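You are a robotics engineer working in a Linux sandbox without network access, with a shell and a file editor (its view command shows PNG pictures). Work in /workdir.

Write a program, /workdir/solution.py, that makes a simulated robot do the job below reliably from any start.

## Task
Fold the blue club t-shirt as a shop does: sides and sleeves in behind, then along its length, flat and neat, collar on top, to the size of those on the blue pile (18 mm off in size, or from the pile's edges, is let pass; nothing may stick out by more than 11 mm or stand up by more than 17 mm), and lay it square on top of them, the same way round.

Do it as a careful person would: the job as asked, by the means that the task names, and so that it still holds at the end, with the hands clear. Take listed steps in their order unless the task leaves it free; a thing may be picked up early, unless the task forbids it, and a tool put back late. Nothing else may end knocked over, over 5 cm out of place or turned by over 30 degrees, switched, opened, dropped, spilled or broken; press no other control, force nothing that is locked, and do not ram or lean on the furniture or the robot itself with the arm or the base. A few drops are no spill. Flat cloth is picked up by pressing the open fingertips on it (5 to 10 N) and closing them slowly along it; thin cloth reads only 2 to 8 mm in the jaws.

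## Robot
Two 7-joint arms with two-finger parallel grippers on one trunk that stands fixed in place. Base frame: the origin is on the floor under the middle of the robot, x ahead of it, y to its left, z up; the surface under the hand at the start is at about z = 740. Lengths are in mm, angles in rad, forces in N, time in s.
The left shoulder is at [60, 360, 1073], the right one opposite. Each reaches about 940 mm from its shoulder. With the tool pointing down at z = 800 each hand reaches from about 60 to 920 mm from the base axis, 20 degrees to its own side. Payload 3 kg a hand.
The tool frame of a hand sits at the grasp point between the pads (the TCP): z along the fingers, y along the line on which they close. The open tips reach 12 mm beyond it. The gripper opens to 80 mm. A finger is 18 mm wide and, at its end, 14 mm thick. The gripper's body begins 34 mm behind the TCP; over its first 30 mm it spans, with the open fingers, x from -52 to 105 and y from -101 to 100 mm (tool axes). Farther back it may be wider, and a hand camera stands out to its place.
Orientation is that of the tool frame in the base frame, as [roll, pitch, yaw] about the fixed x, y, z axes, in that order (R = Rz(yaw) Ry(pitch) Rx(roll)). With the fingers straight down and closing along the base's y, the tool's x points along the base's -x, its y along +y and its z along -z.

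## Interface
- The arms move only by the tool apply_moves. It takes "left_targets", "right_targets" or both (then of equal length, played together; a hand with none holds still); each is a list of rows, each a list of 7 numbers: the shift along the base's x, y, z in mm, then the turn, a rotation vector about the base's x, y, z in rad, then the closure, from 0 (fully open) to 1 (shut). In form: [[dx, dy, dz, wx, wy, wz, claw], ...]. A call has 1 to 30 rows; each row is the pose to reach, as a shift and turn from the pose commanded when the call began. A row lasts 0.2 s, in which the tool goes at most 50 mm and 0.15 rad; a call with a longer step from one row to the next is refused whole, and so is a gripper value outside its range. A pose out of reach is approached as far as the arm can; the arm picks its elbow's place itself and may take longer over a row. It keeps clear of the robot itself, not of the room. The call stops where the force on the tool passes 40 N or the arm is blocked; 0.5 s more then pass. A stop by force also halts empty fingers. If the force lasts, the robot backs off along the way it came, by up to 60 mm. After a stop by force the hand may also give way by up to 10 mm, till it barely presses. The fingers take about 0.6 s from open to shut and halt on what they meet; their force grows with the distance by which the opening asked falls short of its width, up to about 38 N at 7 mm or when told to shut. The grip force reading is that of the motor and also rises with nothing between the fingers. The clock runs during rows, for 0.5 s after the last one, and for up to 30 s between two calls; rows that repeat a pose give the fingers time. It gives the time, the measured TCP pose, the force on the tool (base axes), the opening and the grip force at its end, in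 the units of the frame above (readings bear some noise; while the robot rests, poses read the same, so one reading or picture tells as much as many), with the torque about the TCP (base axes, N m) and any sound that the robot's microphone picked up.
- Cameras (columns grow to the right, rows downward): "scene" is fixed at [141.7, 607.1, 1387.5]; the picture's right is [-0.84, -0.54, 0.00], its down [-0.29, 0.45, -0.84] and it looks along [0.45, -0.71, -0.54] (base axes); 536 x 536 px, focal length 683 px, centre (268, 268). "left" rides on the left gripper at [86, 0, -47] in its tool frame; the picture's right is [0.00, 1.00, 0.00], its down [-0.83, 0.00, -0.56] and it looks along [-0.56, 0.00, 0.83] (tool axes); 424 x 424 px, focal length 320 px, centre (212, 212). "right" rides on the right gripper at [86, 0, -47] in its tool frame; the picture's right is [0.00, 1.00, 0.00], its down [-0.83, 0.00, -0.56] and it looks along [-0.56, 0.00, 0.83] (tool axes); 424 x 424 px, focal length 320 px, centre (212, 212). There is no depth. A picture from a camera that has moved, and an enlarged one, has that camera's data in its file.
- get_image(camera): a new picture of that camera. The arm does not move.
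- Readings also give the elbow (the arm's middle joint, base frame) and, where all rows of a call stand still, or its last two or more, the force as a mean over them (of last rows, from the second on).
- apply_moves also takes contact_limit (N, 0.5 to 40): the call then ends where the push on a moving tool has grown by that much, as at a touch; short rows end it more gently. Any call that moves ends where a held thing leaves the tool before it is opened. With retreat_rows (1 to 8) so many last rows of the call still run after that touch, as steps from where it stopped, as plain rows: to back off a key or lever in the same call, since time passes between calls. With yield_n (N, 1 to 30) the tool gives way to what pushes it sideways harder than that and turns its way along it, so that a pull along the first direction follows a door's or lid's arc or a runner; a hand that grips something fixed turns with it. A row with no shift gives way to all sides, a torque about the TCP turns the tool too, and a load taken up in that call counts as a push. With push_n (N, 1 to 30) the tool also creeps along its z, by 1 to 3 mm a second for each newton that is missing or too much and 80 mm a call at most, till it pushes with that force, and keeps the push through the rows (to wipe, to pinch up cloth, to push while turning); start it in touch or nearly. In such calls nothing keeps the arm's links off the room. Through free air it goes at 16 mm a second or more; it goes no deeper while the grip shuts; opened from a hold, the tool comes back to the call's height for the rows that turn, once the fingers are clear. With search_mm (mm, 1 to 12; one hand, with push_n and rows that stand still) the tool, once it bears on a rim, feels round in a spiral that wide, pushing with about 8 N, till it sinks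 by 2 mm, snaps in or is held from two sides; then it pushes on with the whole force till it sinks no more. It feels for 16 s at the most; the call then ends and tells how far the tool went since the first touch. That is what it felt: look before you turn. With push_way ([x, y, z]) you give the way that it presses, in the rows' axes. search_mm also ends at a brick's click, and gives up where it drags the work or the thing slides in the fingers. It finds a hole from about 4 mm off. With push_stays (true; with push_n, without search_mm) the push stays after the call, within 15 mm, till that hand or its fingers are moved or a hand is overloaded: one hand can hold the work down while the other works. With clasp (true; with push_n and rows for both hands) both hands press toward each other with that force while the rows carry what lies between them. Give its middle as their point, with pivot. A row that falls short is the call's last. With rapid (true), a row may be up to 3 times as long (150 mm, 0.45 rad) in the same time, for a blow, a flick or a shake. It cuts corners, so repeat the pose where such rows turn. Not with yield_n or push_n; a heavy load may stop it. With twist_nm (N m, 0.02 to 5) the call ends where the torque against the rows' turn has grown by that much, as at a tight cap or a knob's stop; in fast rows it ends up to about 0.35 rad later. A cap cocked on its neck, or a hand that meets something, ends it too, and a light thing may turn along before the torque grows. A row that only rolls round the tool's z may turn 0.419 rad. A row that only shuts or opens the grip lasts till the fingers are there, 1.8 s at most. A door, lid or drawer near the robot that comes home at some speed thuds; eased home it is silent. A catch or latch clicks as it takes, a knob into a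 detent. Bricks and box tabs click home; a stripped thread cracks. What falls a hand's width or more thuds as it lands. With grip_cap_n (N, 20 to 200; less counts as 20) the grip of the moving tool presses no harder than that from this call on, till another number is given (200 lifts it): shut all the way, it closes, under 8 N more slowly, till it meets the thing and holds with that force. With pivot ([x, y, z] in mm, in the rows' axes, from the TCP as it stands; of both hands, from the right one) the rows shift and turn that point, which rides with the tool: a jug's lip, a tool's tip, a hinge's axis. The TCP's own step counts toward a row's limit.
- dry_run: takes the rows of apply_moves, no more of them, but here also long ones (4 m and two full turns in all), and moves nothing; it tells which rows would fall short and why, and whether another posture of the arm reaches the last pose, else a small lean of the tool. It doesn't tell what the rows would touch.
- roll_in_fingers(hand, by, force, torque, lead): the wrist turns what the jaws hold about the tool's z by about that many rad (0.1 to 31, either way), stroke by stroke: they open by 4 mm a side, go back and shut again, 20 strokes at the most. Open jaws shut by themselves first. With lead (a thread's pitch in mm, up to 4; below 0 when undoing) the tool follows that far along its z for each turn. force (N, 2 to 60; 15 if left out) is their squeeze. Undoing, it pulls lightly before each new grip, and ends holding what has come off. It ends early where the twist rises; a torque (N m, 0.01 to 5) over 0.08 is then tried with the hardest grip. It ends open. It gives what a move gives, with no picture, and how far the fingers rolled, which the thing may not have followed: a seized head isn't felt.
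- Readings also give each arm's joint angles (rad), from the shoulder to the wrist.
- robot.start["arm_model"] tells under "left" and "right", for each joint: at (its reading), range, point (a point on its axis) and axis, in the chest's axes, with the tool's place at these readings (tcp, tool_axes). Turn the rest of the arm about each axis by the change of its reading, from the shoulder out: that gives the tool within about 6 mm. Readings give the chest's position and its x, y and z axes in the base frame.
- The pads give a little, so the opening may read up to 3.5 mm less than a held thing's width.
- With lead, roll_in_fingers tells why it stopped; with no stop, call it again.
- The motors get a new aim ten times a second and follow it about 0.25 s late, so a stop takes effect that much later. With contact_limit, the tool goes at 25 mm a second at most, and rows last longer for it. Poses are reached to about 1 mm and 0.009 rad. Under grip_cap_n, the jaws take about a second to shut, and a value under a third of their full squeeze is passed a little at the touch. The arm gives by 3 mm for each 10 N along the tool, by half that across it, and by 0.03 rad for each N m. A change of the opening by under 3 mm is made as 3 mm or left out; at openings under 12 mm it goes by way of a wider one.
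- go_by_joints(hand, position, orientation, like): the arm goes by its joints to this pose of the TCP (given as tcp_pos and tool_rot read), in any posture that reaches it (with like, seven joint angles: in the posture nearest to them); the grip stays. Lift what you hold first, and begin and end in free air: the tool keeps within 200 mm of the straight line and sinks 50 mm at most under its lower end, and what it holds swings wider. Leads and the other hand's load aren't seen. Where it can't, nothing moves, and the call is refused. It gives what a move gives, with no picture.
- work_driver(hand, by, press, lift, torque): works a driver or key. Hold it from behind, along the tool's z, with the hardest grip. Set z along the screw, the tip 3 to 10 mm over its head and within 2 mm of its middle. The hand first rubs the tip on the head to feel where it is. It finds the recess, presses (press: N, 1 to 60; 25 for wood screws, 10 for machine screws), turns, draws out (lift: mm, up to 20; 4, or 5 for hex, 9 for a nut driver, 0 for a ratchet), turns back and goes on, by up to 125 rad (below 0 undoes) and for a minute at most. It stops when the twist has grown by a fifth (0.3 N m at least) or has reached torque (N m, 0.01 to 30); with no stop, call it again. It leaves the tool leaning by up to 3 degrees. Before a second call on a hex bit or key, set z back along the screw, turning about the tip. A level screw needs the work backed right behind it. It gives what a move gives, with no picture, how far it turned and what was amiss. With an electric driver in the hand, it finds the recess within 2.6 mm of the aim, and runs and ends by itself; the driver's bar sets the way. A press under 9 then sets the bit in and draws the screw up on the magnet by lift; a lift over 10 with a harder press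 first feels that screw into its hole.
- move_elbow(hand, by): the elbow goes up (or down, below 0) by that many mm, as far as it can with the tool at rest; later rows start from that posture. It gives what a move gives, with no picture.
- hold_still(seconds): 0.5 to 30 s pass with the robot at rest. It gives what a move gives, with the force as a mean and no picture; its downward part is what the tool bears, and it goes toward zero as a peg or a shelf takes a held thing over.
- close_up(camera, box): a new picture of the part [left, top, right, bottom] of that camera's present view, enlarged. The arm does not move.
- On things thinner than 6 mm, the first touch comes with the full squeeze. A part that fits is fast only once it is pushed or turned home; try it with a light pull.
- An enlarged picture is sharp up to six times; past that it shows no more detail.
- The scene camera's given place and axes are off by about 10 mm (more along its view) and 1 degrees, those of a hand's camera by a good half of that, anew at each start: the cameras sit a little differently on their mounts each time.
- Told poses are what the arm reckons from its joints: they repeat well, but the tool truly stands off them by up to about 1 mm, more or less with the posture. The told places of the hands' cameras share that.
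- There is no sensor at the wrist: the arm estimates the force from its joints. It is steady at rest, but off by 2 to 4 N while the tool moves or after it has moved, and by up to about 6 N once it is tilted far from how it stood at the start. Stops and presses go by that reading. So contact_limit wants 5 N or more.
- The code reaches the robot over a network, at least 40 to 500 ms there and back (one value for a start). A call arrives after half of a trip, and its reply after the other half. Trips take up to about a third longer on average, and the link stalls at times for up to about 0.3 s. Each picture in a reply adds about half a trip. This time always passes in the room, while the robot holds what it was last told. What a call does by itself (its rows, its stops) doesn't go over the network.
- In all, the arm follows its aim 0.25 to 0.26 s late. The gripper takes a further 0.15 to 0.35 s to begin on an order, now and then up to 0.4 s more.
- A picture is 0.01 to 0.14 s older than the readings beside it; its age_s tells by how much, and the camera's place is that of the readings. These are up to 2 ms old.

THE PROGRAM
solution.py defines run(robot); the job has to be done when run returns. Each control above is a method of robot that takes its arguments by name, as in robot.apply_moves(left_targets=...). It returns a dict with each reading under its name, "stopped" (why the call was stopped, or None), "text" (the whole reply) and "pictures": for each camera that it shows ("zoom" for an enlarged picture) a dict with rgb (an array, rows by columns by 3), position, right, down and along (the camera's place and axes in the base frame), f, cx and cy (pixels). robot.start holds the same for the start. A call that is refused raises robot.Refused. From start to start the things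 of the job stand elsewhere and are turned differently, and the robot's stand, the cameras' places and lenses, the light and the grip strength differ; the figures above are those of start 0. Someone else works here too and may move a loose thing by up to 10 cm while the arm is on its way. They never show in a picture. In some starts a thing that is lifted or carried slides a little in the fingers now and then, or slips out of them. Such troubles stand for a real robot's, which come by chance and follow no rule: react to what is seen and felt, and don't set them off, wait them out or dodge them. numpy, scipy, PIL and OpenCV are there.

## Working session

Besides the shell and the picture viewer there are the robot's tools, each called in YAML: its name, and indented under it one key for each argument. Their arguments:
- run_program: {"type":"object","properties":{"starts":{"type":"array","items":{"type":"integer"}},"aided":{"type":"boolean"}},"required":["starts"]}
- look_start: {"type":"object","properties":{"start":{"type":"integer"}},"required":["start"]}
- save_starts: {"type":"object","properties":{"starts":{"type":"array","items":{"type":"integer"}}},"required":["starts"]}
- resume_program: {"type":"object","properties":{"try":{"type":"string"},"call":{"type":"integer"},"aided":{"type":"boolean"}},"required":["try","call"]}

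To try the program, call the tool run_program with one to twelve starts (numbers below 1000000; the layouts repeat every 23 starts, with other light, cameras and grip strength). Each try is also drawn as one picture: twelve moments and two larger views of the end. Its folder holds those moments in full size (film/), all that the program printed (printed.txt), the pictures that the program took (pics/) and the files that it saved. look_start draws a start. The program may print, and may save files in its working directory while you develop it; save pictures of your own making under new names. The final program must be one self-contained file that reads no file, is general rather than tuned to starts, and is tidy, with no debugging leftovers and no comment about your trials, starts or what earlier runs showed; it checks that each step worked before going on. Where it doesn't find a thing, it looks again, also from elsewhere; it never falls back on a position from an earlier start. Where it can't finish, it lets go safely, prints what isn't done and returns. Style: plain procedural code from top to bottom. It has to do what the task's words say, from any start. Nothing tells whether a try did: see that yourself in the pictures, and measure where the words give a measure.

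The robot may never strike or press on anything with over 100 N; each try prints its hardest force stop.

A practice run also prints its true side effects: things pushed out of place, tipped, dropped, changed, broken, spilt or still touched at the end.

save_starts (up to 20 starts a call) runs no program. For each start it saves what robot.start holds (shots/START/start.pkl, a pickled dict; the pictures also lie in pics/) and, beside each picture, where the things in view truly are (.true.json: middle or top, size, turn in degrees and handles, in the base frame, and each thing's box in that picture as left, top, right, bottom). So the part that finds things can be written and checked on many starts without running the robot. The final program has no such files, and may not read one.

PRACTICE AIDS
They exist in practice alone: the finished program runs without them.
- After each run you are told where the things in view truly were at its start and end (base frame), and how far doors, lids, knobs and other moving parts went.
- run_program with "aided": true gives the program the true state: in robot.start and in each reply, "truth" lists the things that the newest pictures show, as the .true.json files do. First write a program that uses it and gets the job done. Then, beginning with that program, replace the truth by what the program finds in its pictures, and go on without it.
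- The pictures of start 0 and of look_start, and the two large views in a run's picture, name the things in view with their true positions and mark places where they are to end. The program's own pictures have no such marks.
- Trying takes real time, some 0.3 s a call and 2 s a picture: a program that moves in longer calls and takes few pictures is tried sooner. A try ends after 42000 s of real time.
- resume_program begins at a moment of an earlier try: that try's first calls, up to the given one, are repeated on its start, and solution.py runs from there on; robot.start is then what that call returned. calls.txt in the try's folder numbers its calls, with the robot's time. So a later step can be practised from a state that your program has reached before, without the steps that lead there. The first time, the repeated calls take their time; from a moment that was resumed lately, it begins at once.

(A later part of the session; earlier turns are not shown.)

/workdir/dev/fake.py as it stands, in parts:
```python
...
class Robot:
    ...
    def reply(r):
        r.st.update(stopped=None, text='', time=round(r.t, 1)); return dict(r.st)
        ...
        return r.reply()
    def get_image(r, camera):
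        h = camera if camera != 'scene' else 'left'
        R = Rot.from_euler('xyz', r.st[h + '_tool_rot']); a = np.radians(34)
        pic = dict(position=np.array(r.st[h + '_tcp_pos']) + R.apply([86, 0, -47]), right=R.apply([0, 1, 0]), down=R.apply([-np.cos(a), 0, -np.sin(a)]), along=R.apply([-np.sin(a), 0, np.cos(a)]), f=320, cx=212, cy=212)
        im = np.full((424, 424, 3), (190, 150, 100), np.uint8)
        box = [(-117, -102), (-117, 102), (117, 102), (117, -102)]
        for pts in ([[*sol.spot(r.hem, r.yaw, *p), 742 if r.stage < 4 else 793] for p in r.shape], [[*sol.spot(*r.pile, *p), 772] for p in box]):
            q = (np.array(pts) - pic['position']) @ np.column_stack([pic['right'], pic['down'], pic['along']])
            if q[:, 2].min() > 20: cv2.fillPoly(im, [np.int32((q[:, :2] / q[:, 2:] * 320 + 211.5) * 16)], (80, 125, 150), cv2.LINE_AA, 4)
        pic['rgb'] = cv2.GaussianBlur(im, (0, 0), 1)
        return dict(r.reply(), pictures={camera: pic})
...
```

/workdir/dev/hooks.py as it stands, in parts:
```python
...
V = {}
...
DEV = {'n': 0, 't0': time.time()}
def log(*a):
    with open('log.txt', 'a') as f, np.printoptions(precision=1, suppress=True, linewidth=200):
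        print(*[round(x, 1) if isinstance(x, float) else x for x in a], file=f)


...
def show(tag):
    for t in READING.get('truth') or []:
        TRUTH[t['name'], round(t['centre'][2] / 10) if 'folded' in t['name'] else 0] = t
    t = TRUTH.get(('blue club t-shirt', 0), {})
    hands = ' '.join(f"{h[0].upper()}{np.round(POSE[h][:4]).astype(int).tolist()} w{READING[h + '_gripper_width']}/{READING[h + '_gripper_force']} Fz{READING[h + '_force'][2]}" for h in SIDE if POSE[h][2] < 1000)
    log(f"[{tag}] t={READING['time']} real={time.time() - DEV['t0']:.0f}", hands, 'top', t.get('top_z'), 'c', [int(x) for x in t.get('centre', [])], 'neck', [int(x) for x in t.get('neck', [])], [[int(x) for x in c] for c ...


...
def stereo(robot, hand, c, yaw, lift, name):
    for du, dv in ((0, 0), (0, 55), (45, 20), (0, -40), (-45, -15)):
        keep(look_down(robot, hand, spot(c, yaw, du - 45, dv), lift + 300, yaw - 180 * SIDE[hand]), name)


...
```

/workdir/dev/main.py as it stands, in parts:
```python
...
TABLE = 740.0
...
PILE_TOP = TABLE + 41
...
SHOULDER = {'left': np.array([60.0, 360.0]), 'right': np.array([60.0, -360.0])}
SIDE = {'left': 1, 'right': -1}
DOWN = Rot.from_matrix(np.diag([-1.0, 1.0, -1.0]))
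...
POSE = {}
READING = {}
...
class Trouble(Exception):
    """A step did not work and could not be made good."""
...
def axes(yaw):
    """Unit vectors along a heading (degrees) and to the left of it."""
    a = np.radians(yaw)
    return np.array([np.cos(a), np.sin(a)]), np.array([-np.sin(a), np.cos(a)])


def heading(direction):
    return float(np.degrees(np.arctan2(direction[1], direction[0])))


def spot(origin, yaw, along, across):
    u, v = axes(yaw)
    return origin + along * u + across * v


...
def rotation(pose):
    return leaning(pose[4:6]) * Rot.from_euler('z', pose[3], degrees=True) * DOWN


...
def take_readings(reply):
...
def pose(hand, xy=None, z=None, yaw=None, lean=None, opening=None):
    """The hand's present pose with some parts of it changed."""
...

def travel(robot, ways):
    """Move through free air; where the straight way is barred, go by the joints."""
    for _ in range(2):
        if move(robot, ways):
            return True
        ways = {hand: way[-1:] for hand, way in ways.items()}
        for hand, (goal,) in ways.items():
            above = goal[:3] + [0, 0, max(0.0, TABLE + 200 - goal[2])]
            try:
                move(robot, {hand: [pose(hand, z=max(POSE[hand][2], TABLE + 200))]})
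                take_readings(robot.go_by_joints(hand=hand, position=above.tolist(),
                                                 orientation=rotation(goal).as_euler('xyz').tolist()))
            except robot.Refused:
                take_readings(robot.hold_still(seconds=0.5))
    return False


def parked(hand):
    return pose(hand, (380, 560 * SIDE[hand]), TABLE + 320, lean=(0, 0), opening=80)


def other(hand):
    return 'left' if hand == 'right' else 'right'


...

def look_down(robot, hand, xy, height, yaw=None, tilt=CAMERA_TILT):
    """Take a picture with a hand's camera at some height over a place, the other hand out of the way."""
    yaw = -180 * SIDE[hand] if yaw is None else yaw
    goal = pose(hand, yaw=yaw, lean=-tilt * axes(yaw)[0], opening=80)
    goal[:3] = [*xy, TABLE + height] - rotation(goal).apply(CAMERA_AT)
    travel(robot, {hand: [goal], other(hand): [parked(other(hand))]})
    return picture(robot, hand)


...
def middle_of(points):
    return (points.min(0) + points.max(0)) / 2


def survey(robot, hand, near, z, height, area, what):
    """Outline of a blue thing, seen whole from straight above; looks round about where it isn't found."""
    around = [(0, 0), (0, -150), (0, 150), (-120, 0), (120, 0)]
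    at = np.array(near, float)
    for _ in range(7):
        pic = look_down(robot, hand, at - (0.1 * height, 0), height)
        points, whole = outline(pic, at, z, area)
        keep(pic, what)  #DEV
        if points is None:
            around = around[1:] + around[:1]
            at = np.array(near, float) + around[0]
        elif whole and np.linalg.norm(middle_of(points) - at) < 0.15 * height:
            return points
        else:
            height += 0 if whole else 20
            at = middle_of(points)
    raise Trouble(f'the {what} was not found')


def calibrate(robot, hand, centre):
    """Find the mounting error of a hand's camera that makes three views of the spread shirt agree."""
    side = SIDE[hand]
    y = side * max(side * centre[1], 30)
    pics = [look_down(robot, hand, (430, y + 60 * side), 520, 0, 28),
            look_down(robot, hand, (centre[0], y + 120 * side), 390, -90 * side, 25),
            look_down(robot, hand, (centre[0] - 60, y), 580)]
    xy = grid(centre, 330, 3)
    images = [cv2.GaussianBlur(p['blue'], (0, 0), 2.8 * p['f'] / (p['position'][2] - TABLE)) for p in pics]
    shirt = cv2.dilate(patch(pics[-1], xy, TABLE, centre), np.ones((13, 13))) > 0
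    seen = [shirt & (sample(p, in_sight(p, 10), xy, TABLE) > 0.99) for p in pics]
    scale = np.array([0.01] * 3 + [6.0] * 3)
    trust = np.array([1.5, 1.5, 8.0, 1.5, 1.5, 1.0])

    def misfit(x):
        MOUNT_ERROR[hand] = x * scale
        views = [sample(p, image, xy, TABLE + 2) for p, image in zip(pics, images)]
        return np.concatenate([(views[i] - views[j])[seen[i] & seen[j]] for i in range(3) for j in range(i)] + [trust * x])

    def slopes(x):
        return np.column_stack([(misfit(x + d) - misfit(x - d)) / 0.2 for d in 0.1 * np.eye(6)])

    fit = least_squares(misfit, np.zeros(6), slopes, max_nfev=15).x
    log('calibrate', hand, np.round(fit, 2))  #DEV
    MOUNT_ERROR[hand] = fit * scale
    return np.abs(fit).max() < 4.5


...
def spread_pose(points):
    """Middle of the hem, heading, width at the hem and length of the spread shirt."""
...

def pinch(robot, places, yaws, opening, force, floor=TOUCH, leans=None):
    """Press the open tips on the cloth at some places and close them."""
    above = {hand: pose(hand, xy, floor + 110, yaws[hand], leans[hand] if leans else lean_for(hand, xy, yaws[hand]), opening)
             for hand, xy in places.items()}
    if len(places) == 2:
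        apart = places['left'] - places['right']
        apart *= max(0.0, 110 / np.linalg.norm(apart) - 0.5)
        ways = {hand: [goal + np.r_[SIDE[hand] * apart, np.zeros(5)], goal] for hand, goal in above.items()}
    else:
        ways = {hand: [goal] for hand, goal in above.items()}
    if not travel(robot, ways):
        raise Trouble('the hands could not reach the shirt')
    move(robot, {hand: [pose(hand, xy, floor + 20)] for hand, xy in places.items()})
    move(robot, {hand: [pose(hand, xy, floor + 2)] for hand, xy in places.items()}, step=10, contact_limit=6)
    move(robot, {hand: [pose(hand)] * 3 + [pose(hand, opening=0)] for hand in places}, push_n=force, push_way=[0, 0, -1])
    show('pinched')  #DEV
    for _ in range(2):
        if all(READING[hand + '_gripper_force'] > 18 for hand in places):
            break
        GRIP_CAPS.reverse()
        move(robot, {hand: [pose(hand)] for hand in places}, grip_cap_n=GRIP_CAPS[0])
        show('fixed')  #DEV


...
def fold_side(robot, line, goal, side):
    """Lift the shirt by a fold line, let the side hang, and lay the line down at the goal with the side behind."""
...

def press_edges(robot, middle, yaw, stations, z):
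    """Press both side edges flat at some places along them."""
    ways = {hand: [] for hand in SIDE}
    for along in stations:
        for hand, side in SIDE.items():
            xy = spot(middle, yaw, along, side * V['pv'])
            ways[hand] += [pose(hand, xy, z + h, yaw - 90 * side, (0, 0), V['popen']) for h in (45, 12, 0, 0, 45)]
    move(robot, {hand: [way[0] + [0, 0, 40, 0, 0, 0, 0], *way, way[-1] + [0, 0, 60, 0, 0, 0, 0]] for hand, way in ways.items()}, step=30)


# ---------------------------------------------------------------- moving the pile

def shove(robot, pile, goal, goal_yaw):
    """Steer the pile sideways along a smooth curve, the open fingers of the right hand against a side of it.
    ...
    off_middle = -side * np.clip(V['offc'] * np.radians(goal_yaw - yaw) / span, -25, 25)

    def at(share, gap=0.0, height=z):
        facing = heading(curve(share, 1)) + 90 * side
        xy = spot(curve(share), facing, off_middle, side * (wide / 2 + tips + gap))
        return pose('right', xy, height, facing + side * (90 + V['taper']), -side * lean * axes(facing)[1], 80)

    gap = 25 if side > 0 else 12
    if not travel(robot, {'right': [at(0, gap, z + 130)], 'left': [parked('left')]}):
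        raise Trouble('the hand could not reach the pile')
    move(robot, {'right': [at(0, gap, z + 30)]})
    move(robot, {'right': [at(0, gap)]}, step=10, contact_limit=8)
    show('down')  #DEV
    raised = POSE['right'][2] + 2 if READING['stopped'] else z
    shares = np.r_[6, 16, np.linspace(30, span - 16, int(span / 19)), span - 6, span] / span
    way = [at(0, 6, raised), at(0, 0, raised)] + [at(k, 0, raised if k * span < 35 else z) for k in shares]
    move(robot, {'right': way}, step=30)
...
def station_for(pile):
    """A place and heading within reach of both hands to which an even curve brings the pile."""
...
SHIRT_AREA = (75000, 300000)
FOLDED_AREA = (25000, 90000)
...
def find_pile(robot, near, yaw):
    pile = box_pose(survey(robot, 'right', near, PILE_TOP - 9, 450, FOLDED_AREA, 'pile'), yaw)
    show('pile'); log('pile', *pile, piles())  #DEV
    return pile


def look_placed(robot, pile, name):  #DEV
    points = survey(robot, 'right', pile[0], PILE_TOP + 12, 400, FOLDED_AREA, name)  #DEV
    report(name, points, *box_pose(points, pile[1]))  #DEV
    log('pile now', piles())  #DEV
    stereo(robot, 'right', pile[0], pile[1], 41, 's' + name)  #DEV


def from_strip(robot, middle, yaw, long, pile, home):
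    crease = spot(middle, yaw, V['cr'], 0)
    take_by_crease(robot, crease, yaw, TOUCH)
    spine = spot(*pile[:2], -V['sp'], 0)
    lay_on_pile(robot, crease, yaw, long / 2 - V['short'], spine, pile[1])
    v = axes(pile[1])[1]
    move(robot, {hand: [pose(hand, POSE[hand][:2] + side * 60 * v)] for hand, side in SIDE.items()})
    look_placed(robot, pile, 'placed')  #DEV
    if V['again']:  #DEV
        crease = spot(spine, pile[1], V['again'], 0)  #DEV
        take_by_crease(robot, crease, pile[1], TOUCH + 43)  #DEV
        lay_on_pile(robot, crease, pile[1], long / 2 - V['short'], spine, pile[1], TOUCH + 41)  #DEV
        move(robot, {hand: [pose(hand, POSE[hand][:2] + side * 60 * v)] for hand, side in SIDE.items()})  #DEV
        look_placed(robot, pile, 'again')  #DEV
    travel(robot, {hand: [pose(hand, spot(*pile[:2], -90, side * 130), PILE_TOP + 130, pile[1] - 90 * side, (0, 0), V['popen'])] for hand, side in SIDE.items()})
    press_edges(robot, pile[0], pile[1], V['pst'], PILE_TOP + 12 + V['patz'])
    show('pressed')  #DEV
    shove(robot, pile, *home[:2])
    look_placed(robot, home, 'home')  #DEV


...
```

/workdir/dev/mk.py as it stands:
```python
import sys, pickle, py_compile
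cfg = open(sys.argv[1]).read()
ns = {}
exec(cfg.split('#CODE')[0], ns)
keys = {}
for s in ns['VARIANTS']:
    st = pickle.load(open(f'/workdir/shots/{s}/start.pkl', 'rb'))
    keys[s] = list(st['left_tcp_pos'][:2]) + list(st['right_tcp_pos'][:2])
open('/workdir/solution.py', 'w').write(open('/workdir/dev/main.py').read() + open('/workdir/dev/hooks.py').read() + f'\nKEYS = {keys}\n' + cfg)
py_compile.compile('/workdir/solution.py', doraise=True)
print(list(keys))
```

```bash
cd /workdir/dev; python - <<'E'
s=open('main.py').read()
a=s.index('def travel(robot, ways):'); b=s.index('def other(hand):')
s=s[:a]+'''def upright_joints(hand, goal):
    """Rough joint angles for a pose, with the elbow straight above the line from the shoulder to the wrist."""
    wrist = goal[:3] - 210 * rotation(goal).apply([0, 0, 1])
    out = wrist[:2] - SHOULDER[hand]
    bearing = np.radians(heading(out))
    level, rise = np.linalg.norm(out), wrist[2] - SHOULDER_Z
    bend = np.arccos(np.clip((level ** 2 + rise ** 2 - 327 ** 2 - 393 ** 2) / (2 * 327 * 393), -1, 1))
    upper = np.arctan2(level, rise) - 0.55 * bend - 0.25
    return [-SIDE[hand] * bearing, upper, 0.0, bend + 0.47, 0.0, 1.2, SIDE[hand] * (np.radians(goal[3]) - bearing)]


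def travel(robot, hand, goal):
    """Go through free air to a pose, by the joints if that can be done, so that the arm keeps a good posture."""
    if np.abs(goal - POSE[hand])[:6].max() > 3:
        try:
            t0 = READING['time']  #DEV
            take_readings(robot.go_by_joints(hand=hand, position=goal[:3].tolist(), like=upright_joints(hand, goal),
                                             orientation=rotation(goal).as_euler('xyz').tolist()))
            jlog(hand, goal, t0)  #DEV
        except robot.Refused as why:  #DEV
            log('   !! joints refused', hand, goal[:6].round(), why)  #DEV
            move(robot, {hand: [pose(hand, z=max(POSE[hand][2], goal[2]))]})  #DEV
        except robot.Refused:
            move(robot, {hand: [pose(hand, z=max(POSE[hand][2], goal[2]))]})
    return np.abs((goal - POSE[hand]) * [1, 1, 1, 3, 3, 3, 80]).max() < 3 or move(robot, {hand: [goal]})


def park(robot, hand):
    """Take a hand out of the way."""
    if np.linalg.norm(POSE[hand][:2] - (420, 560 * SIDE[hand])) > 20:
        travel(robot, hand, pose(hand, (420, 560 * SIDE[hand]), TABLE + 320, np.clip(POSE[hand][3], -90, 90), (0, 0), 80))


'''+s[b:]
s=s.replace("SIDE = {","SHOULDER_Z = 1073.0\nSIDE = {",1)
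s=s.replace('''    yaw = -180 * SIDE[hand] if yaw is None else yaw
''','')
s=s.replace("def look_down(robot, hand, xy, height, yaw=None,","def look_down(robot, hand, xy, height, yaw,")
s=s.replace('''    travel(robot, {hand: [goal], other(hand): [parked(other(hand))]})
    return picture''','''    park(robot, other(hand))
    travel(robot, hand, goal)
    return picture''')
s=s.replace("def survey(robot, hand, near, z, height, area, what):","def survey(robot, hand, near, z, height, area, what, yaw=-180):")
s=s.replace("look_down(robot, hand, at - (0.1 * height, 0), height)","look_down(robot, hand, spot(at, yaw, 0.1 * height, 0), height, yaw)")
s=s.replace("(centre[0] - 60, y), 580)]","(centre[0] - 60, y), 580, -180 * side)]")
s=s.replace("450, FOLDED_AREA, 'pile')","450, FOLDED_AREA, 'pile', V['pyaw'])").replace("400, FOLDED_AREA, name)","400, FOLDED_AREA, name, V['pyaw'])")
a=s.index("    if len(places) == 2:"); b=s.index("    move(robot, {hand: [pose(hand, xy, floor + 20)]")
s=s[:a]+'''    if not meet(robot, above):
        raise Trouble('the hands could not reach the shirt')
'''+s[b:]
s=s.replace('''def pinch(robot''','''def meet(robot, goals):
    """Bring both hands to their poses, the last of the way together."""
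    apart = goals['left'][:2] - goals['right'][:2]
    apart *= max(0.0, 140 / np.linalg.norm(apart) - 0.5)
    if any(np.linalg.norm(POSE[hand][:3] - goals[hand][:3]) > 120 for hand in SIDE):
        for hand in sorted(SIDE, key=lambda h: SIDE[h] * POSE[h][1]):
            travel(robot, hand, goals[hand] + np.r_[SIDE[hand] * apart, np.zeros(5)])
    return move(robot, {hand: [goal] for hand, goal in goals.items()})


def pinch(robot''')
s=s.replace('''    if not travel(robot, {'right': [at(0, gap, z + 130)], 'left': [parked('left')]}):''','''    park(robot, 'left')
    if not travel(robot, 'right', at(0, gap, z + 140)):''')
s=s.replace('''    travel(robot, {hand: [pose(hand, spot(*pile[:2], -90, side * 130), PILE_TOP + 130, pile[1] - 90 * side, (0, 0), V['popen'])] for hand, side in SIDE.items()})
''','')
a=s.index('def press_edges'); b=s.index('# ---------------------------------------------------------------- moving the pile')
s=s[:a]+'''def press_edges(robot, middle, yaw, stations, z):
    """Press both side edges flat at some places along them."""
    v = axes(yaw)[1]
    ways = {hand: [pose(hand, spot(middle, yaw, along, side * V['pv']), z + h, yaw - 90 * side, -side * V['plean'] * v, V['popen'])
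                   for along in stations for h in (45, 12, 0, 0, 45)] for hand, side in SIDE.items()}
    up = np.array([0, 0, 70, 0, 0, 0, 0])
    if meet(robot, {hand: way[0] + up for hand, way in ways.items()}):
        move(robot, ways, step=30)
    move(robot, {hand: [POSE[hand] + up] for hand in SIDE})


'''+s[b:]
open('main.py','w').write(s)
h=open('hooks.py').read()
h=h.replace("yaw - 180 * SIDE[hand]), name)","V['pyaw']), name)").replace("spot(c, yaw, du - 45, dv), lift + 300","spot(spot(c, yaw, du, dv), V['pyaw'], 30, 0), lift + 330").replace("((0, 0), (0, 55), (45, 20), (0, -40), (-45, -15))","((0, 0), (0, 45), (45, 10), (0, -35), (-45, -10))")
h=h.replace(''' Fz{READING[h + '_force'][2]}" for h''',''' Fz{READING[h + '_force'][2]} q{np.round(READING[h + '_joint angles'], 1).tolist()}" for h''')
h+='''

def jlog(hand, goal, t0):
    if V.get('jlog') or READING['stopped']:
        log('   joints', hand, goal[:6].round(), 'dt', READING['time'] - t0, 'miss', np.abs(goal - POSE[hand])[:6].max(), 'like', np.array(upright_joints(hand, goal)), 'got', np.array(READING[hand + '_joint angles']), READING['stopped'])
'''
open('hooks.py','w').write(h)
f=open('fake.py').read()
f=f.replace("    def get_image","""    def go_by_joints(r, hand, position, orientation, like=None):
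        r.st[hand + '_tcp_pos'] = position; r.st[hand + '_tool_rot'] = orientation; r.t += 3; return r.reply()
    def get_image""",1)
open('fake.py','w').write(f)
E
cat > p2.py <<'E'
BASE = dict(W=188, s=84, lam=17, lopen=44, lforce=9, stretch=2, bow=0.95, cr=4, slide=20, speed=48, wait=0, short=18, sp=103, again=0,
            pv=78, popen=20, plean=8, pst=(-100, -20), patz=12, tilt=20, drape=0, far=825, pyaw=90, jlog=1,
            rlean=28, rtips=9, rz=17, olean=7, otips=13, oz=24, offc=12000, taper=3)
VARIANTS = {}
#CODE
real_move, real_survey, real_pinch = move, survey, pinch
FAKE = {'n': 0}
def move(robot, ways, step=48.0, **options):
    options = {}
    ways = {h: [np.r_[p[:2], max(p[2], 830), p[3:6], min(p[6], 0.5)] for p in w] for h, w in ways.items()}
    ok = real_move(robot, ways, 48, **options)
    for h in SIDE:
        READING[h + '_gripper_force'] = 30
    return ok
def side_view(*a): pass
def look_placed(robot, pile, name):
    look_down(robot, 'right', spot(pile[0], V['pyaw'], 40, 0), 400, V['pyaw'])
def do_job(robot):
    shirt = middle_of(survey(robot, 'left', (540, 30), TABLE + 2, 600, SHIRT_AREA, 'shirt'))
    calibrate(robot, 'right', shirt)
    home = find_pile(robot, (620, -450), 0)
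    calibrate(robot, 'left', shirt)
    hem, yaw, spread, length = spread_pose(survey(robot, 'left', shirt, TABLE + 2, 600, SHIRT_AREA, 'shirt'))
    width = V['W']
    marks = {'left': (length - 47, width / 2 - 2), 'right': (14, width / 2)}
    line = {hand: spot(hem, yaw, *mark) for hand, mark in marks.items()}
    goal_hem = np.array([np.clip(hem[0], 280, 310), 140.0])
    while True:
        goal = {hand: spot(goal_hem, 7, *mark) for hand, mark in marks.items()}
        if all(d[1] > max(40, 1.2 * abs(d[0])) for d in (goal[hand] - line[hand] for hand in line)):
            break
        goal_hem[1] += 5
    fold_side(robot, line, goal, 1)
    hem, yaw = goal_hem, 7
    look_down(robot, 'left', spot(hem, yaw, length / 2 - 56, -80), 560, -180)
    line = {'left': spot(hem, yaw, length - 47, -width / 2 + 2), 'right': spot(hem, yaw, 14, -width / 2 + 2)}
    fold_side(robot, line, {hand: spot(xy, yaw, 0, -3) for hand, xy in line.items()}, -1)
    home = find_pile(robot, *home[:2])
    station = station_for(home)
    shove(robot, home, *station)
    pile = (station[0] + (12, 0), station[1], *home[2:])
    look_placed(robot, pile, '')
    look_down(robot, 'left', spot(hem, yaw, length / 2 - 54, 0), 540, -180)
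    from_strip(robot, spot(hem, yaw, length / 2, 0), yaw, length, pile, home)
    park(robot, 'right')
E
python mk.py p2.py && python fake.py 0 | cut -c1-170 | tail -40
```

```text
[]
[top] t=49.5 real=2 L[753, 49, 945, -176] w40.0/30 Fz0.0 q[-0.0, -0.2, 0.1, 2.4, 0.0, 0.9, 0.0] R[310, 20, 945, 4] w40.0/30 Fz0.0 q[0.3, 0.1, 0.1, 2.0, -0.0, 1.0, 0.4] to
[laid] t=51.6 real=2 L[739, 287, 830, -173] w40.0/30 Fz0.0 q[-0.0, -0.2, 0.1, 2.4, 0.0, 0.9, 0.0] R[299, 235, 830, 7] w40.0/30 Fz0.0 q[0.3, 0.1, 0.1, 2.0, -0.0, 1.0, 0.4]
[released] t=54.0 real=2 L[739, 287, 943, -173] w40.0/30 Fz0.0 q[-0.0, -0.2, 0.1, 2.4, 0.0, 0.9, 0.0] R[299, 235, 943, 7] w40.0/30 Fz0.0 q[0.3, 0.1, 0.1, 2.0, -0.0, 1.0, 
   joints right [ 420. -560. 1060.    7.    0.    0.] dt 3.0 miss 0.0 like [-0.5 -0.1  0.   2.2  0.   1.2 -0.6] got [ 0.3  0.1  0.1  2.  -0.   1.   0.4] None
   joints left [ 456.   84. 1213. -180.   34.    0.] dt 3.0 miss 0.0 like [ 0.8 -0.2  0.   2.1  0.   1.2 -2.4] got [-0.  -0.2  0.1  2.4  0.   0.9  0. ] None
   joints left [ 760.  104.  865. -173.    0.    0.] dt 3.0 miss 0.0 like [ 0.4  1.3  0.   0.5  0.   1.2 -2.7] got [-0.  -0.2  0.1  2.4  0.   0.9  0. ] None
   joints right [323.  50. 865.   7.   0.   0.] dt 3.0 miss 0.0 like [1.  0.4 0.  2.1 0.  1.2 0.9] got [ 0.3  0.1  0.1  2.  -0.   1.   0.4] None
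[pinched] t=73.8 real=2 L[760, 104, 830, -173] w40.0/30 Fz0.0 q[-0.0, -0.2, 0.1, 2.4, 0.0, 0.9, 0.0] R[323, 50, 830, 7] w40.0/30 Fz0.0 q[0.3, 0.1, 0.1, 2.0, -0.0, 1.0, 0.
[top] t=75.7 real=2 L[740, 278, 945, -173] w40.0/30 Fz0.0 q[-0.0, -0.2, 0.1, 2.4, 0.0, 0.9, 0.0] R[300, 224, 945, 7] w40.0/30 Fz0.0 q[0.3, 0.1, 0.1, 2.0, -0.0, 1.0, 0.4] 
[laid] t=77.6 real=2 L[762, 101, 830, -173] w40.0/30 Fz0.0 q[-0.0, -0.2, 0.1, 2.4, 0.0, 0.9, 0.0] R[322, 47, 830, 7] w40.0/30 Fz0.0 q[0.3, 0.1, 0.1, 2.0, -0.0, 1.0, 0.4] 
[released] t=80.0 real=2 L[762, 101, 943, -173] w40.0/30 Fz0.0 q[-0.0, -0.2, 0.1, 2.4, 0.0, 0.9, 0.0] R[322, 47, 943, 7] w40.0/30 Fz0.0 q[0.3, 0.1, 0.1, 2.0, -0.0, 1.0, 0
   joints left [ 420.  560. 1060.  -90.    0.    0.] dt 3.0 miss 0.0 like [-0.5 -0.1  0.   2.2  0.   1.2 -2.1] got [-0.  -0.2  0.1  2.4  0.   0.9  0. ] None
   joints right [ 620. -360. 1103.   90.   -0.  -34.] dt 3.0 miss 0.0 like [ 0.2  0.4  0.   1.6  0.   1.2 -1.4] got [ 0.3  0.1  0.1  2.  -0.   1.   0.4] None
[pile] t=87.8 real=3  top None c [] neck [] []
pile [ 620.  -449.9] 11.9 207.5 237.1 []
   joints right [ 647. -576.  904.  -81.    1.   -7.] dt 3.0 miss 0.0 like [-0.3  0.6  0.   1.6  0.   1.2  1.1] got [ 0.3  0.1  0.1  2.  -0.   1.   0.4] None
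[down] t=92.8 real=3 R[647, -576, 830, -81] w80.0/30 Fz0.0 q[0.3, 0.1, 0.1, 2.0, -0.0, 1.0, 0.4] top None c [] neck [] []
[shoved] t=98.1 real=3 R[577, -244, 830, -81] w80.0/30 Fz0.0 q[0.3, 0.1, 0.1, 2.0, -0.0, 1.0, 0.4] top None c [] neck [] []
   wanted [ 552.4 -130. ] 11.9 [ 576.5 -244.2  764.   -81.1] off 0.0
   joints right [ 564.  -45. 1053.   90.   -0.  -34.] dt 3.0 miss 0.0 like [ 0.7  0.7  0.   1.1  0.   1.2 -0.9] got [ 0.3  0.1  0.1  2.  -0.   1.   0.4] None
   joints right [ 420. -560. 1060.   90.    0.    0.] dt 3.0 miss 0.0 like [-0.5 -0.1  0.   2.2  0.   1.2 -2.1] got [ 0.3  0.1  0.1  2.  -0.   1.   0.4] None
   joints left [ 448.  164. 1193. -180.   34.    0.] dt 3.0 miss 0.0 like [ 0.6 -0.4  0.   2.3  0.   1.2 -2.5] got [-0.  -0.2  0.1  2.4  0.   0.9  0. ] None
   joints left [534. 310. 865. -83.   2. -17.] dt 3.0 miss 0.0 like [-0.   0.4  0.   2.2  0.   1.2 -1.5] got [-0.  -0.2  0.1  2.4  0.   0.9  0. ] None
   joints right [568.  32. 865.  97.  -2.  17.] dt 3.0 miss 0.0 like [ 0.6  0.7  0.   1.6  0.   1.2 -1.1] got [ 0.3  0.1  0.1  2.  -0.   1.   0.4] None
[pinched] t=120.8 real=3 L[546, 213, 830, -83] w40.0/30 Fz0.0 q[-0.0, -0.2, 0.1, 2.4, 0.0, 0.9, 0.0] R[556, 129, 830, 97] w40.0/30 Fz0.0 q[0.3, 0.1, 0.1, 2.0, -0.0, 1.0, 
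[hang] t=124.3 real=3  top None c [] neck [] []
[laid] t=127.0 real=3 L[455, -109, 830, -78] w40.0/30 Fz0.0 q[-0.0, -0.2, 0.1, 2.4, 0.0, 0.9, 0.0] R[473, -193, 830, 102] w40.0/30 Fz0.0 q[0.3, 0.1, 0.1, 2.0, -0.0, 1.0, 
[released] t=129.4 real=3 L[455, -109, 943, -78] w40.0/30 Fz0.0 q[-0.0, -0.2, 0.1, 2.4, 0.0, 0.9, 0.0] R[473, -193, 943, 102] w40.0/30 Fz0.0 q[0.3, 0.1, 0.1, 2.0, -0.0, 1
   joints left [ 420.  560. 1060.  -78.    0.    0.] dt 3.0 miss 0.0 like [-0.5 -0.1  0.   2.2  0.   1.2 -1.9] got [-0.  -0.2  0.1  2.4  0.   0.9  0. ] None
   joints right [ 564.  -45. 1053.   90.   -0.  -34.] dt 3.0 miss 0.0 like [ 0.7  0.7  0.   1.1  0.   1.2 -0.9] got [ 0.3  0.1  0.1  2.  -0.   1.   0.4] None
   joints right [ 496. -288.  920.  102.   -2.    8.] dt 3.0 miss 0.0 like [ 0.1  0.2  0.   2.3  0.   1.2 -1.7] got [ 0.3  0.1  0.1  2.  -0.   1.   0.4] None
   joints left [438. -14. 920. -78.   2.  -8.] dt 3.0 miss 0.0 like [ 0.7  0.3  0.   2.   0.   1.2 -0.6] got [-0.  -0.2  0.1  2.4  0.   0.9  0. ] None
[pressed] t=151.4 real=3 L[529, -58, 920, -78] w40.0/30 Fz0.0 q[-0.0, -0.2, 0.1, 2.4, 0.0, 0.9, 0.0] R[561, -210, 920, 102] w40.0/30 Fz0.0 q[0.3, 0.1, 0.1, 2.0, -0.0, 1.0
   joints left [ 420.  560. 1060.  -78.    0.    0.] dt 3.0 miss 0.0 like [-0.5 -0.1  0.   2.2  0.   1.2 -1.9] got [-0.  -0.2  0.1  2.4  0.   0.9  0. ] None
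   joints right [536.   5. 897. 105.   6. -27.] dt 3.0 miss 0.0 like [ 0.8  0.8  0.   1.4  0.   1.2 -1. ] got [ 0.3  0.1  0.1  2.  -0.   1.   0.4] None
[down] t=161.2 real=3 R[536, 5, 830, 105] w80.0/30 Fz0.0 q[0.3, 0.1, 0.1, 2.0, -0.0, 1.0, 0.4] top None c [] neck [] []
[shoved] t=166.5 real=3 R[597, -340, 830, 105] w80.0/30 Fz0.0 q[0.3, 0.1, 0.1, 2.0, -0.0, 1.0, 0.4] top None c [] neck [] []
   wanted [ 620.  -449.9] 11.9 [ 596.7 -339.6  757.   104.9] off -0.0
   joints right [ 620. -365. 1053.   90.   -0.  -34.] dt 3.0 miss 0.0 like [ 0.2  0.4  0.   1.7  0.   1.2 -1.4] got [ 0.3  0.1  0.1  2.  -0.   1.   0.4] None
   joints right [ 420. -560. 1060.   90.    0.    0.] dt 3.0 miss 0.0 like [-0.5 -0.1  0.   2.2  0.   1.2 -2.1] got [ 0.3  0.1  0.1  2.  -0.   1.   0.4] None
```

```bash
cd /workdir/dev; sed -i 's/level, rise = np.linalg.norm(out), wrist/level, rise = np.linalg.norm(out) - 88, wrist/' main.py; sed -i 's/pyaw=90/pyaw=-90/' p2.py; python mk.py p2.py
```

```text
[]
```

run_program:
  starts: [0,3,14,18,19,1]
  aided: true

```text
start 0: the program ran to its end; ended at 186 s after 101 calls; force stops 0; side effects: none; picture: runs/017_start0/film.png
truly, at the start (base frame, mm): blue club t-shirt middle [577.0, 90.0, 742.0], its own corners (two of the hem, then the upper outer ends) [[311.0, 263.0, 742.0], [324.0, -102.0, 743.0], [713.0, -180.0, 743.0], [694.0, 368.0, 743.0]], the middle of its top edge [801.0, 97.0, 742.0], 100% lying open; folded blue t-shirt middle [580.0, -407.0, 771.0], turned -84.0 degrees; folded blue t-shirt middle [592.0, -398.0, 750.0], turned -87.0 degrees
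truly, at the end (base frame, mm): blue club t-shirt middle [577.0, 90.0, 742.0], its own corners (two of the hem, then the upper outer ends) [[311.0, 263.0, 742.0], [324.0, -102.0, 743.0], [713.0, -180.0, 743.0], [694.0, 368.0, 743.0]], the middle of its top edge [801.0, 97.0, 742.0], 100% lying open; address label middle [530.0, -650.0, 815.0], turned -90.0 degrees; green wheel box middle [408.0, -655.0, 760.0], turned -90.0 degrees; red motor box middle [308.0, -612.0, 764.0], turned -90.0 degrees; label feeder middle [556.0, -650.0, 777.0], turned -90.0 degrees; blue servo box middle [310.0, -694.0, 757.0], turned -90.0 degrees; folded blue t-shirt middle [580.0, -407.0, 771.0], turned -84.0 degrees; folded blue t-shirt middle [592.0, -398.0, 750.0], turned -87.0 degrees; brown carton left wall middle [415.0, -830.0, 748.0], turned to 2.0 degrees (shut 90.0, open 0.0); brown carton left top flap middle [500.0, -830.0, 748.0], turned to 0.0 degrees (shut 90.0, open 0.0); brown carton left bottom flap middle [330.0, -830.0, 748.0], turned to 0.0 degrees (shut 90.0, open 0.0); brown carton middle [415.0, -865.0, 742.0], turned -90.0 degrees; brown carton front top flap middle [504.0, -865.0, 742.0], turned to 0.0 degrees (shut 90.0, open 0.0)
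truly, parts that move: brown carton left wall turns from 90 (shut) to 0 (open) degrees: 2 at the start, 2 to 2 on the way, 2 at the end; brown carton left top flap turns from 90 (shut) to 0 (open) degrees: 0 at the start, 0 to 0 on the way, 0 at the end; brown carton left bottom flap turns from 90 (shut) to 0 (open) degrees: 0 at the start, 0 to 0 on the way, 0 at the end; brown carton front top flap turns from 90 (shut) to 0 (open) degrees: 0 at the start, 0 to 0 on the way, 0 at the end; brown carton front bottom flap turns from 90 (shut) to 0 (open) degrees: 0 at the start, 0 to 0 on the way, 0 at the end

start 3: the program ran to its end; ended at 215 s after 103 calls; force stops 0; side effects: none; picture: runs/017_start3/film.png
truly, at the start (base frame, mm): blue club t-shirt middle [531.0, -52.0, 742.0], its own corners (two of the hem, then the upper outer ends) [[247.0, 91.0, 742.0], [301.0, -270.0, 743.0], [697.0, -305.0, 743.0], [616.0, 238.0, 743.0]], the middle of its top edge [753.0, -19.0, 742.0], 100% lying open; folded blue t-shirt middle [555.0, -565.0, 771.0], turned -75.0 degrees; folded blue t-shirt middle [565.0, -552.0, 750.0], turned -78.0 degrees
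truly, at the end (base frame, mm): blue club t-shirt middle [531.0, -52.0, 742.0], its own corners (two of the hem, then the upper outer ends) [[247.0, 91.0, 742.0], [301.0, -270.0, 743.0], [697.0, -305.0, 743.0], [616.0, 238.0, 743.0]], the middle of its top edge [753.0, -19.0, 742.0], 100% lying open; folded blue t-shirt middle [555.0, -565.0, 771.0], turned -75.0 degrees; folded blue t-shirt middle [565.0, -552.0, 750.0], turned -78.0 degrees; address label middle [530.0, -800.0, 815.0], turned -90.0 degrees; red motor box middle [308.0, -762.0, 764.0], turned -90.0 degrees; green wheel box middle [408.0, -805.0, 760.0], turned -90.0 degrees; label feeder middle [556.0, -800.0, 777.0], turned -90.0 degrees; blue servo box middle [310.0, -844.0, 757.0], turned -90.0 degrees
truly, parts that move: brown carton left top flap turns from 90 (shut) to 0 (open) degrees: 0 at the start, 0 to 0 on the way, 0 at the end; brown carton left wall turns from 90 (shut) to 0 (open) degrees: 2 at the start, 2 to 2 on the way, 2 at the end; brown carton front top flap turns from 90 (shut) to 0 (open) degrees: 0 at the start, 0 to 0 on the way, 0 at the end; brown carton left bottom flap turns from 90 (shut) to 0 (open) degrees: 0 at the start, 0 to 0 on the way, 0 at the end; brown carton front bottom flap turns from 90 (shut) to 0 (open) degrees: 0 at the start, 0 to 0 on the way, 0 at the end

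start 14: the program ran to its end; ended at 212 s after 103 calls; force stops 0; side effects: none; picture: runs/017_start14/film.png
truly, at the start (base frame, mm): blue club t-shirt middle [552.0, -4.0, 742.0], its own corners (two of the hem, then the upper outer ends) [[283.0, 164.0, 742.0], [303.0, -201.0, 743.0], [694.0, -271.0, 743.0], [664.0, 277.0, 743.0]], the middle of its top edge [776.0, 8.0, 742.0], 100% lying open; folded blue t-shirt middle [679.0, -449.0, 771.0], turned -101.0 degrees; folded blue t-shirt middle [689.0, -453.0, 750.0], turned -103.0 degrees
truly, at the end (base frame, mm): blue club t-shirt middle [552.0, -4.0, 742.0], its own corners (two of the hem, then the upper outer ends) [[283.0, 164.0, 742.0], [303.0, -201.0, 743.0], [694.0, -271.0, 743.0], [664.0, 277.0, 743.0]], the middle of its top edge [776.0, 8.0, 742.0], 100% lying open; address label middle [530.0, -700.0, 815.0], turned -90.0 degrees; red motor box middle [308.0, -662.0, 764.0], turned -90.0 degrees; green wheel box middle [408.0, -705.0, 760.0], turned -90.0 degrees; label feeder middle [556.0, -700.0, 777.0], turned -90.0 degrees; blue servo box middle [310.0, -744.0, 757.0], turned -90.0 degrees; folded blue t-shirt middle [679.0, -449.0, 771.0], turned -101.0 degrees; folded blue t-shirt middle [689.0, -453.0, 750.0], turned -103.0 degrees; brown carton left wall middle [415.0, -880.0, 748.0], turned to 2.0 degrees (shut 90.0, open 0.0)
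truly, parts that move: brown carton left wall turns from 90 (shut) to 0 (open) degrees: 2 at the start, 2 to 2 on the way, 2 at the end

start 18: the program ran to its end; ended at 191 s after 103 calls; force stops 0; side effects: none; picture: runs/017_start18/film.png
truly, at the start (base frame, mm): blue club t-shirt middle [539.0, -72.0, 742.0], its own corners (two of the hem, then the upper outer ends) [[253.0, 65.0, 742.0], [313.0, -295.0, 743.0], [709.0, -322.0, 743.0], [619.0, 219.0, 743.0]], the middle of its top edge [760.0, -35.0, 742.0], 100% lying open; folded blue t-shirt middle [564.0, -547.0, 771.0], turned -102.0 degrees; folded blue t-shirt middle [573.0, -550.0, 750.0], turned -104.0 degrees; address label middle [530.0, -800.0, 815.0], turned -90.0 degrees
truly, at the end (base frame, mm): blue club t-shirt middle [539.0, -72.0, 742.0], its own corners (two of the hem, then the upper outer ends) [[253.0, 65.0, 742.0], [313.0, -295.0, 743.0], [709.0, -322.0, 743.0], [619.0, 219.0, 743.0]], the middle of its top edge [760.0, -35.0, 742.0], 100% lying open; folded blue t-shirt middle [564.0, -547.0, 771.0], turned -102.0 degrees; folded blue t-shirt middle [573.0, -550.0, 750.0], turned -104.0 degrees; address label middle [530.0, -800.0, 815.0], turned -90.0 degrees; red motor box middle [308.0, -762.0, 764.0], turned -90.0 degrees; green wheel box middle [408.0, -805.0, 760.0], turned -90.0 degrees; label feeder middle [556.0, -800.0, 777.0], turned -90.0 degrees; blue servo box middle [310.0, -844.0, 757.0], turned -90.0 degrees
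truly, parts that move: brown carton left top flap turns from 90 (shut) to 0 (open) degrees: 0 at the start, 0 to 0 on the way, 0 at the end; brown carton left wall turns from 90 (shut) to 0 (open) degrees: 2 at the start, 2 to 2 on the way, 2 at the end; brown carton front top flap turns from 90 (shut) to 0 (open) degrees: 0 at the start, 0 to 0 on the way, 0 at the end; brown carton left bottom flap turns from 90 (shut) to 0 (open) degrees: 0 at the start, 0 to 0 on the way, 0 at the end; brown carton front bottom flap turns from 90 (shut) to 0 (open) degrees: 0 at the start, 0 to 0 on the way, 0 at the end

start 19: the program ran to its end; ended at 220 s after 106 calls; force stops 0; side effects: none; picture: runs/017_start19/film.png
truly, at the start (base frame, mm): blue club t-shirt middle [532.0, 142.0, 742.0], its own corners (two of the hem, then the upper outer ends) [[273.0, 326.0, 742.0], [271.0, -39.0, 743.0], [657.0, -133.0, 743.0], [661.0, 416.0, 743.0]], the middle of its top edge [756.0, 141.0, 742.0], 100% lying open; folded blue t-shirt middle [593.0, -384.0, 771.0], turned -86.0 degrees; folded blue t-shirt middle [604.0, -377.0, 750.0], turned -89.0 degrees
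truly, at the end (base frame, mm): blue club t-shirt middle [532.0, 142.0, 742.0], its own corners (two of the hem, then the upper outer ends) [[273.0, 326.0, 742.0], [271.0, -39.0, 743.0], [657.0, -133.0, 743.0], [661.0, 416.0, 743.0]], the middle of its top edge [756.0, 141.0, 742.0], 100% lying open; address label middle [530.0, -600.0, 815.0], turned -90.0 degrees; green wheel box middle [408.0, -605.0, 760.0], turned -90.0 degrees; red motor box middle [308.0, -562.0, 764.0], turned -90.0 degrees; label feeder middle [556.0, -600.0, 777.0], turned -90.0 degrees; blue servo box middle [310.0, -644.0, 757.0], turned -90.0 degrees; folded blue t-shirt middle [593.0, -384.0, 771.0], turned -86.0 degrees; brown carton left wall middle [415.0, -780.0, 748.0], turned to 2.0 degrees (shut 90.0, open 0.0); brown carton left top flap middle [500.0, -780.0, 748.0], turned to 0.0 degrees (shut 90.0, open 0.0); brown carton left bottom flap middle [330.0, -780.0, 748.0], turned to 0.0 degrees (shut 90.0, open 0.0); brown carton middle [415.0, -815.0, 742.0], turned -90.0 degrees; brown carton front top flap middle [504.0, -815.0, 742.0], turned to 0.0 degrees (shut 90.0, open 0.0); brown carton front bottom flap middle [326.0, -815.0, 742.0], turned to 0.0 degrees (shut 90.0, open 0.0)
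truly, parts that move: brown carton left top flap turns from 90 (shut) to 0 (open) degrees: 0 at the start, 0 to 0 on the way, 0 at the end; brown carton left wall turns from 90 (shut) to 0 (open) degrees: 2 at the start, 2 to 2 on the way, 2 at the end; brown carton front top flap turns from 90 (shut) to 0 (open) degrees: 0 at the start, 0 to 0 on the way, 0 at the end; brown carton left bottom flap turns from 90 (shut) to 0 (open) degrees: 0 at the start, 0 to 0 on the way, 0 at the end; brown carton front bottom flap turns from 90 (shut) to 0 (open) degrees: 0 at the start, 0 to 0 on the way, 0 at the end

start 1: the program ran to its end; ended at 189 s after 105 calls; force stops 0; side effects: none; picture: runs/017_start1/film.png
truly, at the start (base frame, mm): blue club t-shirt middle [507.0, -2.0, 742.0], its own corners (two of the hem, then the upper outer ends) [[257.0, 192.0, 742.0], [239.0, -172.0, 743.0], [620.0, -283.0, 743.0], [647.0, 265.0, 743.0]], the middle of its top edge [731.0, -13.0, 742.0], 100% lying open; folded blue t-shirt middle [717.0, -397.0, 771.0], turned -65.0 degrees; folded blue t-shirt middle [725.0, -388.0, 750.0], turned -68.0 degrees
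truly, at the end (base frame, mm): blue club t-shirt middle [507.0, -2.0, 742.0], its own corners (two of the hem, then the upper outer ends) [[257.0, 192.0, 742.0], [239.0, -172.0, 743.0], [620.0, -283.0, 743.0], [647.0, 265.0, 743.0]], the middle of its top edge [731.0, -13.0, 742.0], 100% lying open; address label middle [530.0, -650.0, 815.0], turned -90.0 degrees; green wheel box middle [408.0, -655.0, 760.0], turned -90.0 degrees; red motor box middle [308.0, -612.0, 764.0], turned -90.0 degrees; label feeder middle [556.0, -650.0, 777.0], turned -90.0 degrees; blue servo box middle [310.0, -694.0, 757.0], turned -90.0 degrees; brown carton left wall middle [415.0, -830.0, 748.0], turned to 2.0 degrees (shut 90.0, open 0.0); brown carton left top flap middle [500.0, -830.0, 748.0], turned to 0.0 degrees (shut 90.0, open 0.0); brown carton left bottom flap middle [330.0, -830.0, 748.0], turned to 0.0 degrees (shut 90.0, open 0.0); brown carton middle [415.0, -865.0, 742.0], turned -90.0 degrees; folded blue t-shirt middle [717.0, -397.0, 771.0], turned -65.0 degrees; brown carton front top flap middle [504.0, -865.0, 742.0], turned to 0.0 degrees (shut 90.0, open 0.0)
truly, parts that move: brown carton left wall turns from 90 (shut) to 0 (open) degrees: 2 at the start, 2 to 2 on the way, 2 at the end; brown carton left top flap turns from 90 (shut) to 0 (open) degrees: 0 at the start, 0 to 0 on the way, 0 at the end; brown carton left bottom flap turns from 90 (shut) to 0 (open) degrees: 0 at the start, 0 to 0 on the way, 0 at the end; brown carton front top flap turns from 90 (shut) to 0 (open) degrees: 0 at the start, 0 to 0 on the way, 0 at the end
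```

```bash
cd /workdir/runs; grep -h 'joints' 017_start0/log.txt | sed -e 's/  */ /g' -e 's/ None$//' | cut -c8-170; for d in 017_start*; do echo == $d; grep '!!' $d/log.txt | sed 's/out of reach, approached as far as the arm can//; s/(1 is at the shoulder)//' | cut -c1-300; done
```

```text
 right [ 420. -560. 1060. 0. 0. 0.] dt 2.7 miss 0.6 like [-0.5 -0.4 0. 2.5 0. 1.2 -0.5] got [-0.4 -0.4 -0.1 2.5 -0. 1. -0.5]
 left [ 435. 30. 1253. -180. 34. 0.] dt 3.8 miss 0.5 like [ 0.9 -0.4 0. 2.1 0. 1.2 -2.2] got [ 0.6 -0.4 0.2 2.2 -0.4 1. -2.2]
 left [ 420. 560. 1060. -90. 0. 0.] dt 2.5 miss 0.4 like [-0.5 -0.4 0. 2.5 0. 1.2 -2.1] got [-0.3 -0.4 -0.2 2.5 -0.1 1. -2. ]
 right [ 484. -90. 1178. 0. -28. -0.] dt 3.0 miss 0.1 like [0.5 0.1 0. 1.8 0. 1.2 0.5] got [0.1 0.1 0.4 1.6 0.2 1.8 0.5]
 right [ 565. -92. 1051. 90. -0. -25.] dt 2.7 miss 0.3 like [ 0.6 0.3 0. 1.9 0. 1.2 -1. ] got [ 0.7 0.2 -0.1 1.8 -0.3 1.4 -0.9]
 right [ 460. -30. 1233. 180. 34. -0.] dt 2.6 miss 0.3 like [ 0.9 -0.4 0. 2.2 0. 1.2 -2.3] got [ 0.7 -0.4 0.1 2.2 -0.5 0.9 -2.1]
 right [ 620. -540. 1103. -90. -0. 34.] dt 5.8 miss 0.4 like [-0.5 0.3 0. 1.7 0. 1.2 1.1] got [-0.7 0.3 0.3 1.7 0.5 1.5 1. ]
 right [ 420. -560. 1060. -90. 0. 0.] dt 2.4 miss 0.2 like [-0.5 -0.4 0. 2.5 0. 1.2 1.1] got [-0.6 -0.4 0.1 2.5 0.1 1. 1. ]
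 left [ 484. 160. 1178. 0. -28. -0.] dt 3.9 miss 0.2 like [0.4 0. 0. 1.9 0. 1.2 0.4] got [0.2 0. 0.2 1.7 0.2 1.8 0.4]
 left [ 565. 162. 1051. -90. -0. 25.] dt 2.7 miss 0.4 like [ 0.5 0.1 0. 2. 0. 1.2 -1.1] got [ 0.8 0.1 -0.3 2. -0.4 1.3 -0.9]
 left [ 460. 100. 1233. -180. 34. 0.] dt 2.7 miss 0.4 like [ 0.7 -0.5 0. 2.3 0. 1.2 -2.4] got [ 0.4 -0.5 0.2 2.4 -0.3 0.8 -2.4]
 left [ 460. 100. 1253. -180. 34. 0.] dt 1.5 miss 0.5 like [ 0.7 -0.5 0. 2.2 0. 1.2 -2.4] got [ 0.4 -0.5 0.2 2.3 -0.3 0.9 -2.4]
 left [ 763. 189. 865. -178. 0. 0.] dt 3.2 miss 0.3 like [ 0.2 0.8 0. 1.5 0. 1.2 -2.9] got [ 0.1 0.8 0.2 1.4 -0.1 0.9 -2.8]
 right [328. 175. 865. 2. 0. 0.] dt 4.4 miss 0.6 like [1.1 0.5 0. 2. 0. 1.2 1.1] got [ 1.6 0.5 -0.5 2. 0.4 0.7 0.8]
 right [ 420. -560. 1060. 7. 0. 0.] dt 4.1 miss 0.2 like [-0.5 -0.4 0. 2.5 0. 1.2 -0.6] got [-0.4 -0.4 -0.1 2.5 -0.1 1. -0.6]
 left [ 465. 84. 1213. -180. 34. 0.] dt 2.5 miss 0.8 like [ 0.8 -0.5 0. 2.3 0. 1.2 -2.4] got [ 0.5 -0.5 0.2 2.4 -0.4 0.8 -2.3]
 left [ 766. 103. 865. -173. 0. 0.] dt 3.1 miss 0.3 like [ 0.3 0.9 0. 1.3 0. 1.2 -2.7] got [ 0.2 0.9 0.2 1.3 -0.1 1. -2.6]
 right [335. 50. 865. 7. 0. 0.] dt 4.0 miss 0.2 like [1. 0.2 0. 2.4 0. 1.2 0.9] got [ 1.6 0.3 -0.6 2.4 0.3 0.5 0.7]
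 left [ 420. 560. 1060. -90. 0. 0.] dt 2.9 miss 0.3 like [-0.5 -0.4 0. 2.5 0. 1.2 -2.1] got [-0.3 -0.4 -0.2 2.5 -0.1 1. -2. ]
 right [ 582. -499. 1103. -90. -0. 34.] dt 4.7 miss 0.5 like [-0.5 0.1 0. 1.9 0. 1.2 1.1] got [-0.7 0.1 0.3 1.9 0.5 1.5 1. ]
 right [ 592. -535. 904. -88. 1. -7.] dt 2.2 miss 0.7 like [-0.3 0.3 0. 2.2 0. 1.2 1.3] got [-0.8 0.3 0.5 2.2 -0.4 0.7 1.5]
 right [ 565. -215. 1053. -90. -0. 34.] dt 2.1 miss 0.5 like [ 0.1 -0. 0. 2.3 0. 1.2 1.6] got [ 0.5 -0.1 -0.4 2.2 0.7 1. 1.3]
 right [ 420. -560. 1060. -90. 0. 0.] dt 2.8 miss 0.2 like [-0.5 -0.4 0. 2.5 0. 1.2 1.1] got [-0.6 -0.4 0.1 2.5 0.1 1. 1. ]
 left [ 457. 164. 1193. -180. 34. 0.] dt 2.3 miss 0.4 like [ 0.6 -0.6 0. 2.5 0. 1.2 -2.5] got [ 0.5 -0.6 0. 2.5 -0.4 0.8 -2.4]
 left [543. 310. 865. -83. 2. -17.] dt 2.2 miss 0.5 like [-0. 0.2 0. 2.5 0. 1.2 -1.5] got [ 0.2 0.2 -0.1 2.4 0.6 0.5 -1.9]
 right [577. 32. 865. 97. -2. 17.] dt 4.1 miss 0.4 like [ 0.6 0.5 0. 2. 0. 1.2 -1.1] got [ 0.6 0.5 -0. 1.9 0.5 0.6 -1.5]
 left [ 420. 560. 1060. -84. 0. 0.] dt 3.0 miss 0.3 like [-0.5 -0.4 0. 2.5 0. 1.2 -2. ] got [-0.3 -0.4 -0.1 2.5 -0.1 1. -1.9]
 right [ 565. -215. 1053. -90. -0. 34.] dt 4.9 miss 0.2 like [ 0.1 -0. 0. 2.3 0. 1.2 1.6] got [ 0.4 -0.1 -0.3 2.2 0.7 1. 1.3]
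 right [ 479. -279. 920. 95. -1. 8.] dt 5.0 miss 0.6 like [ 0.1 -0. 0. 2.6 0. 1.2 -1.5] got [-0.2 -0.1 0.4 2.6 0.3 0.6 -1.7]
 left [452. -0. 920. -85. 1. -8.] dt 3.3 miss 0.6 like [ 0.7 0.2 0. 2.4 0. 1.2 -0.8] got [ 1.2 0.2 -0.4 2.3 0.3 0.6 -1. ]
 left [ 420. 560. 1060. -85. 0. 0.] dt 3.2 miss 0.3 like [-0.5 -0.4 0. 2.5 0. 1.2 -2. ] got [-0.3 -0.4 -0.2 2.5 -0.1 1. -1.9]
 right [552. 4. 897. 98. 3. -28.] dt 2.7 miss 0.4 like [ 0.8 0.6 0. 1.7 0. 1.2 -1. ] got [ 1. 0.6 -0.3 1.7 -0.2 1.2 -0.9]
 right [ 580. -494. 1053. -90. -0. 34.] dt 3.5 miss 0.4 like [-0.5 0.2 0. 2. 0. 1.2 1.1] got [-0.7 0.1 0.2 2. 0.5 1.3 1. ]
 right [ 420. -560. 1060. -90. 0. 0.] dt 1.7 miss 0.4 like [-0.5 -0.4 0. 2.5 0. 1.2 1.1] got [-0.6 -0.4 0.1 2.5 0.1 1. 1. ]
== 017_start0
== 017_start1
== 017_start14
== 017_start18
== 017_start19
   !! joints refused right [287. 237. 865.  -1.   0.   0.] it found no way there; nothing moved
== 017_start3
```

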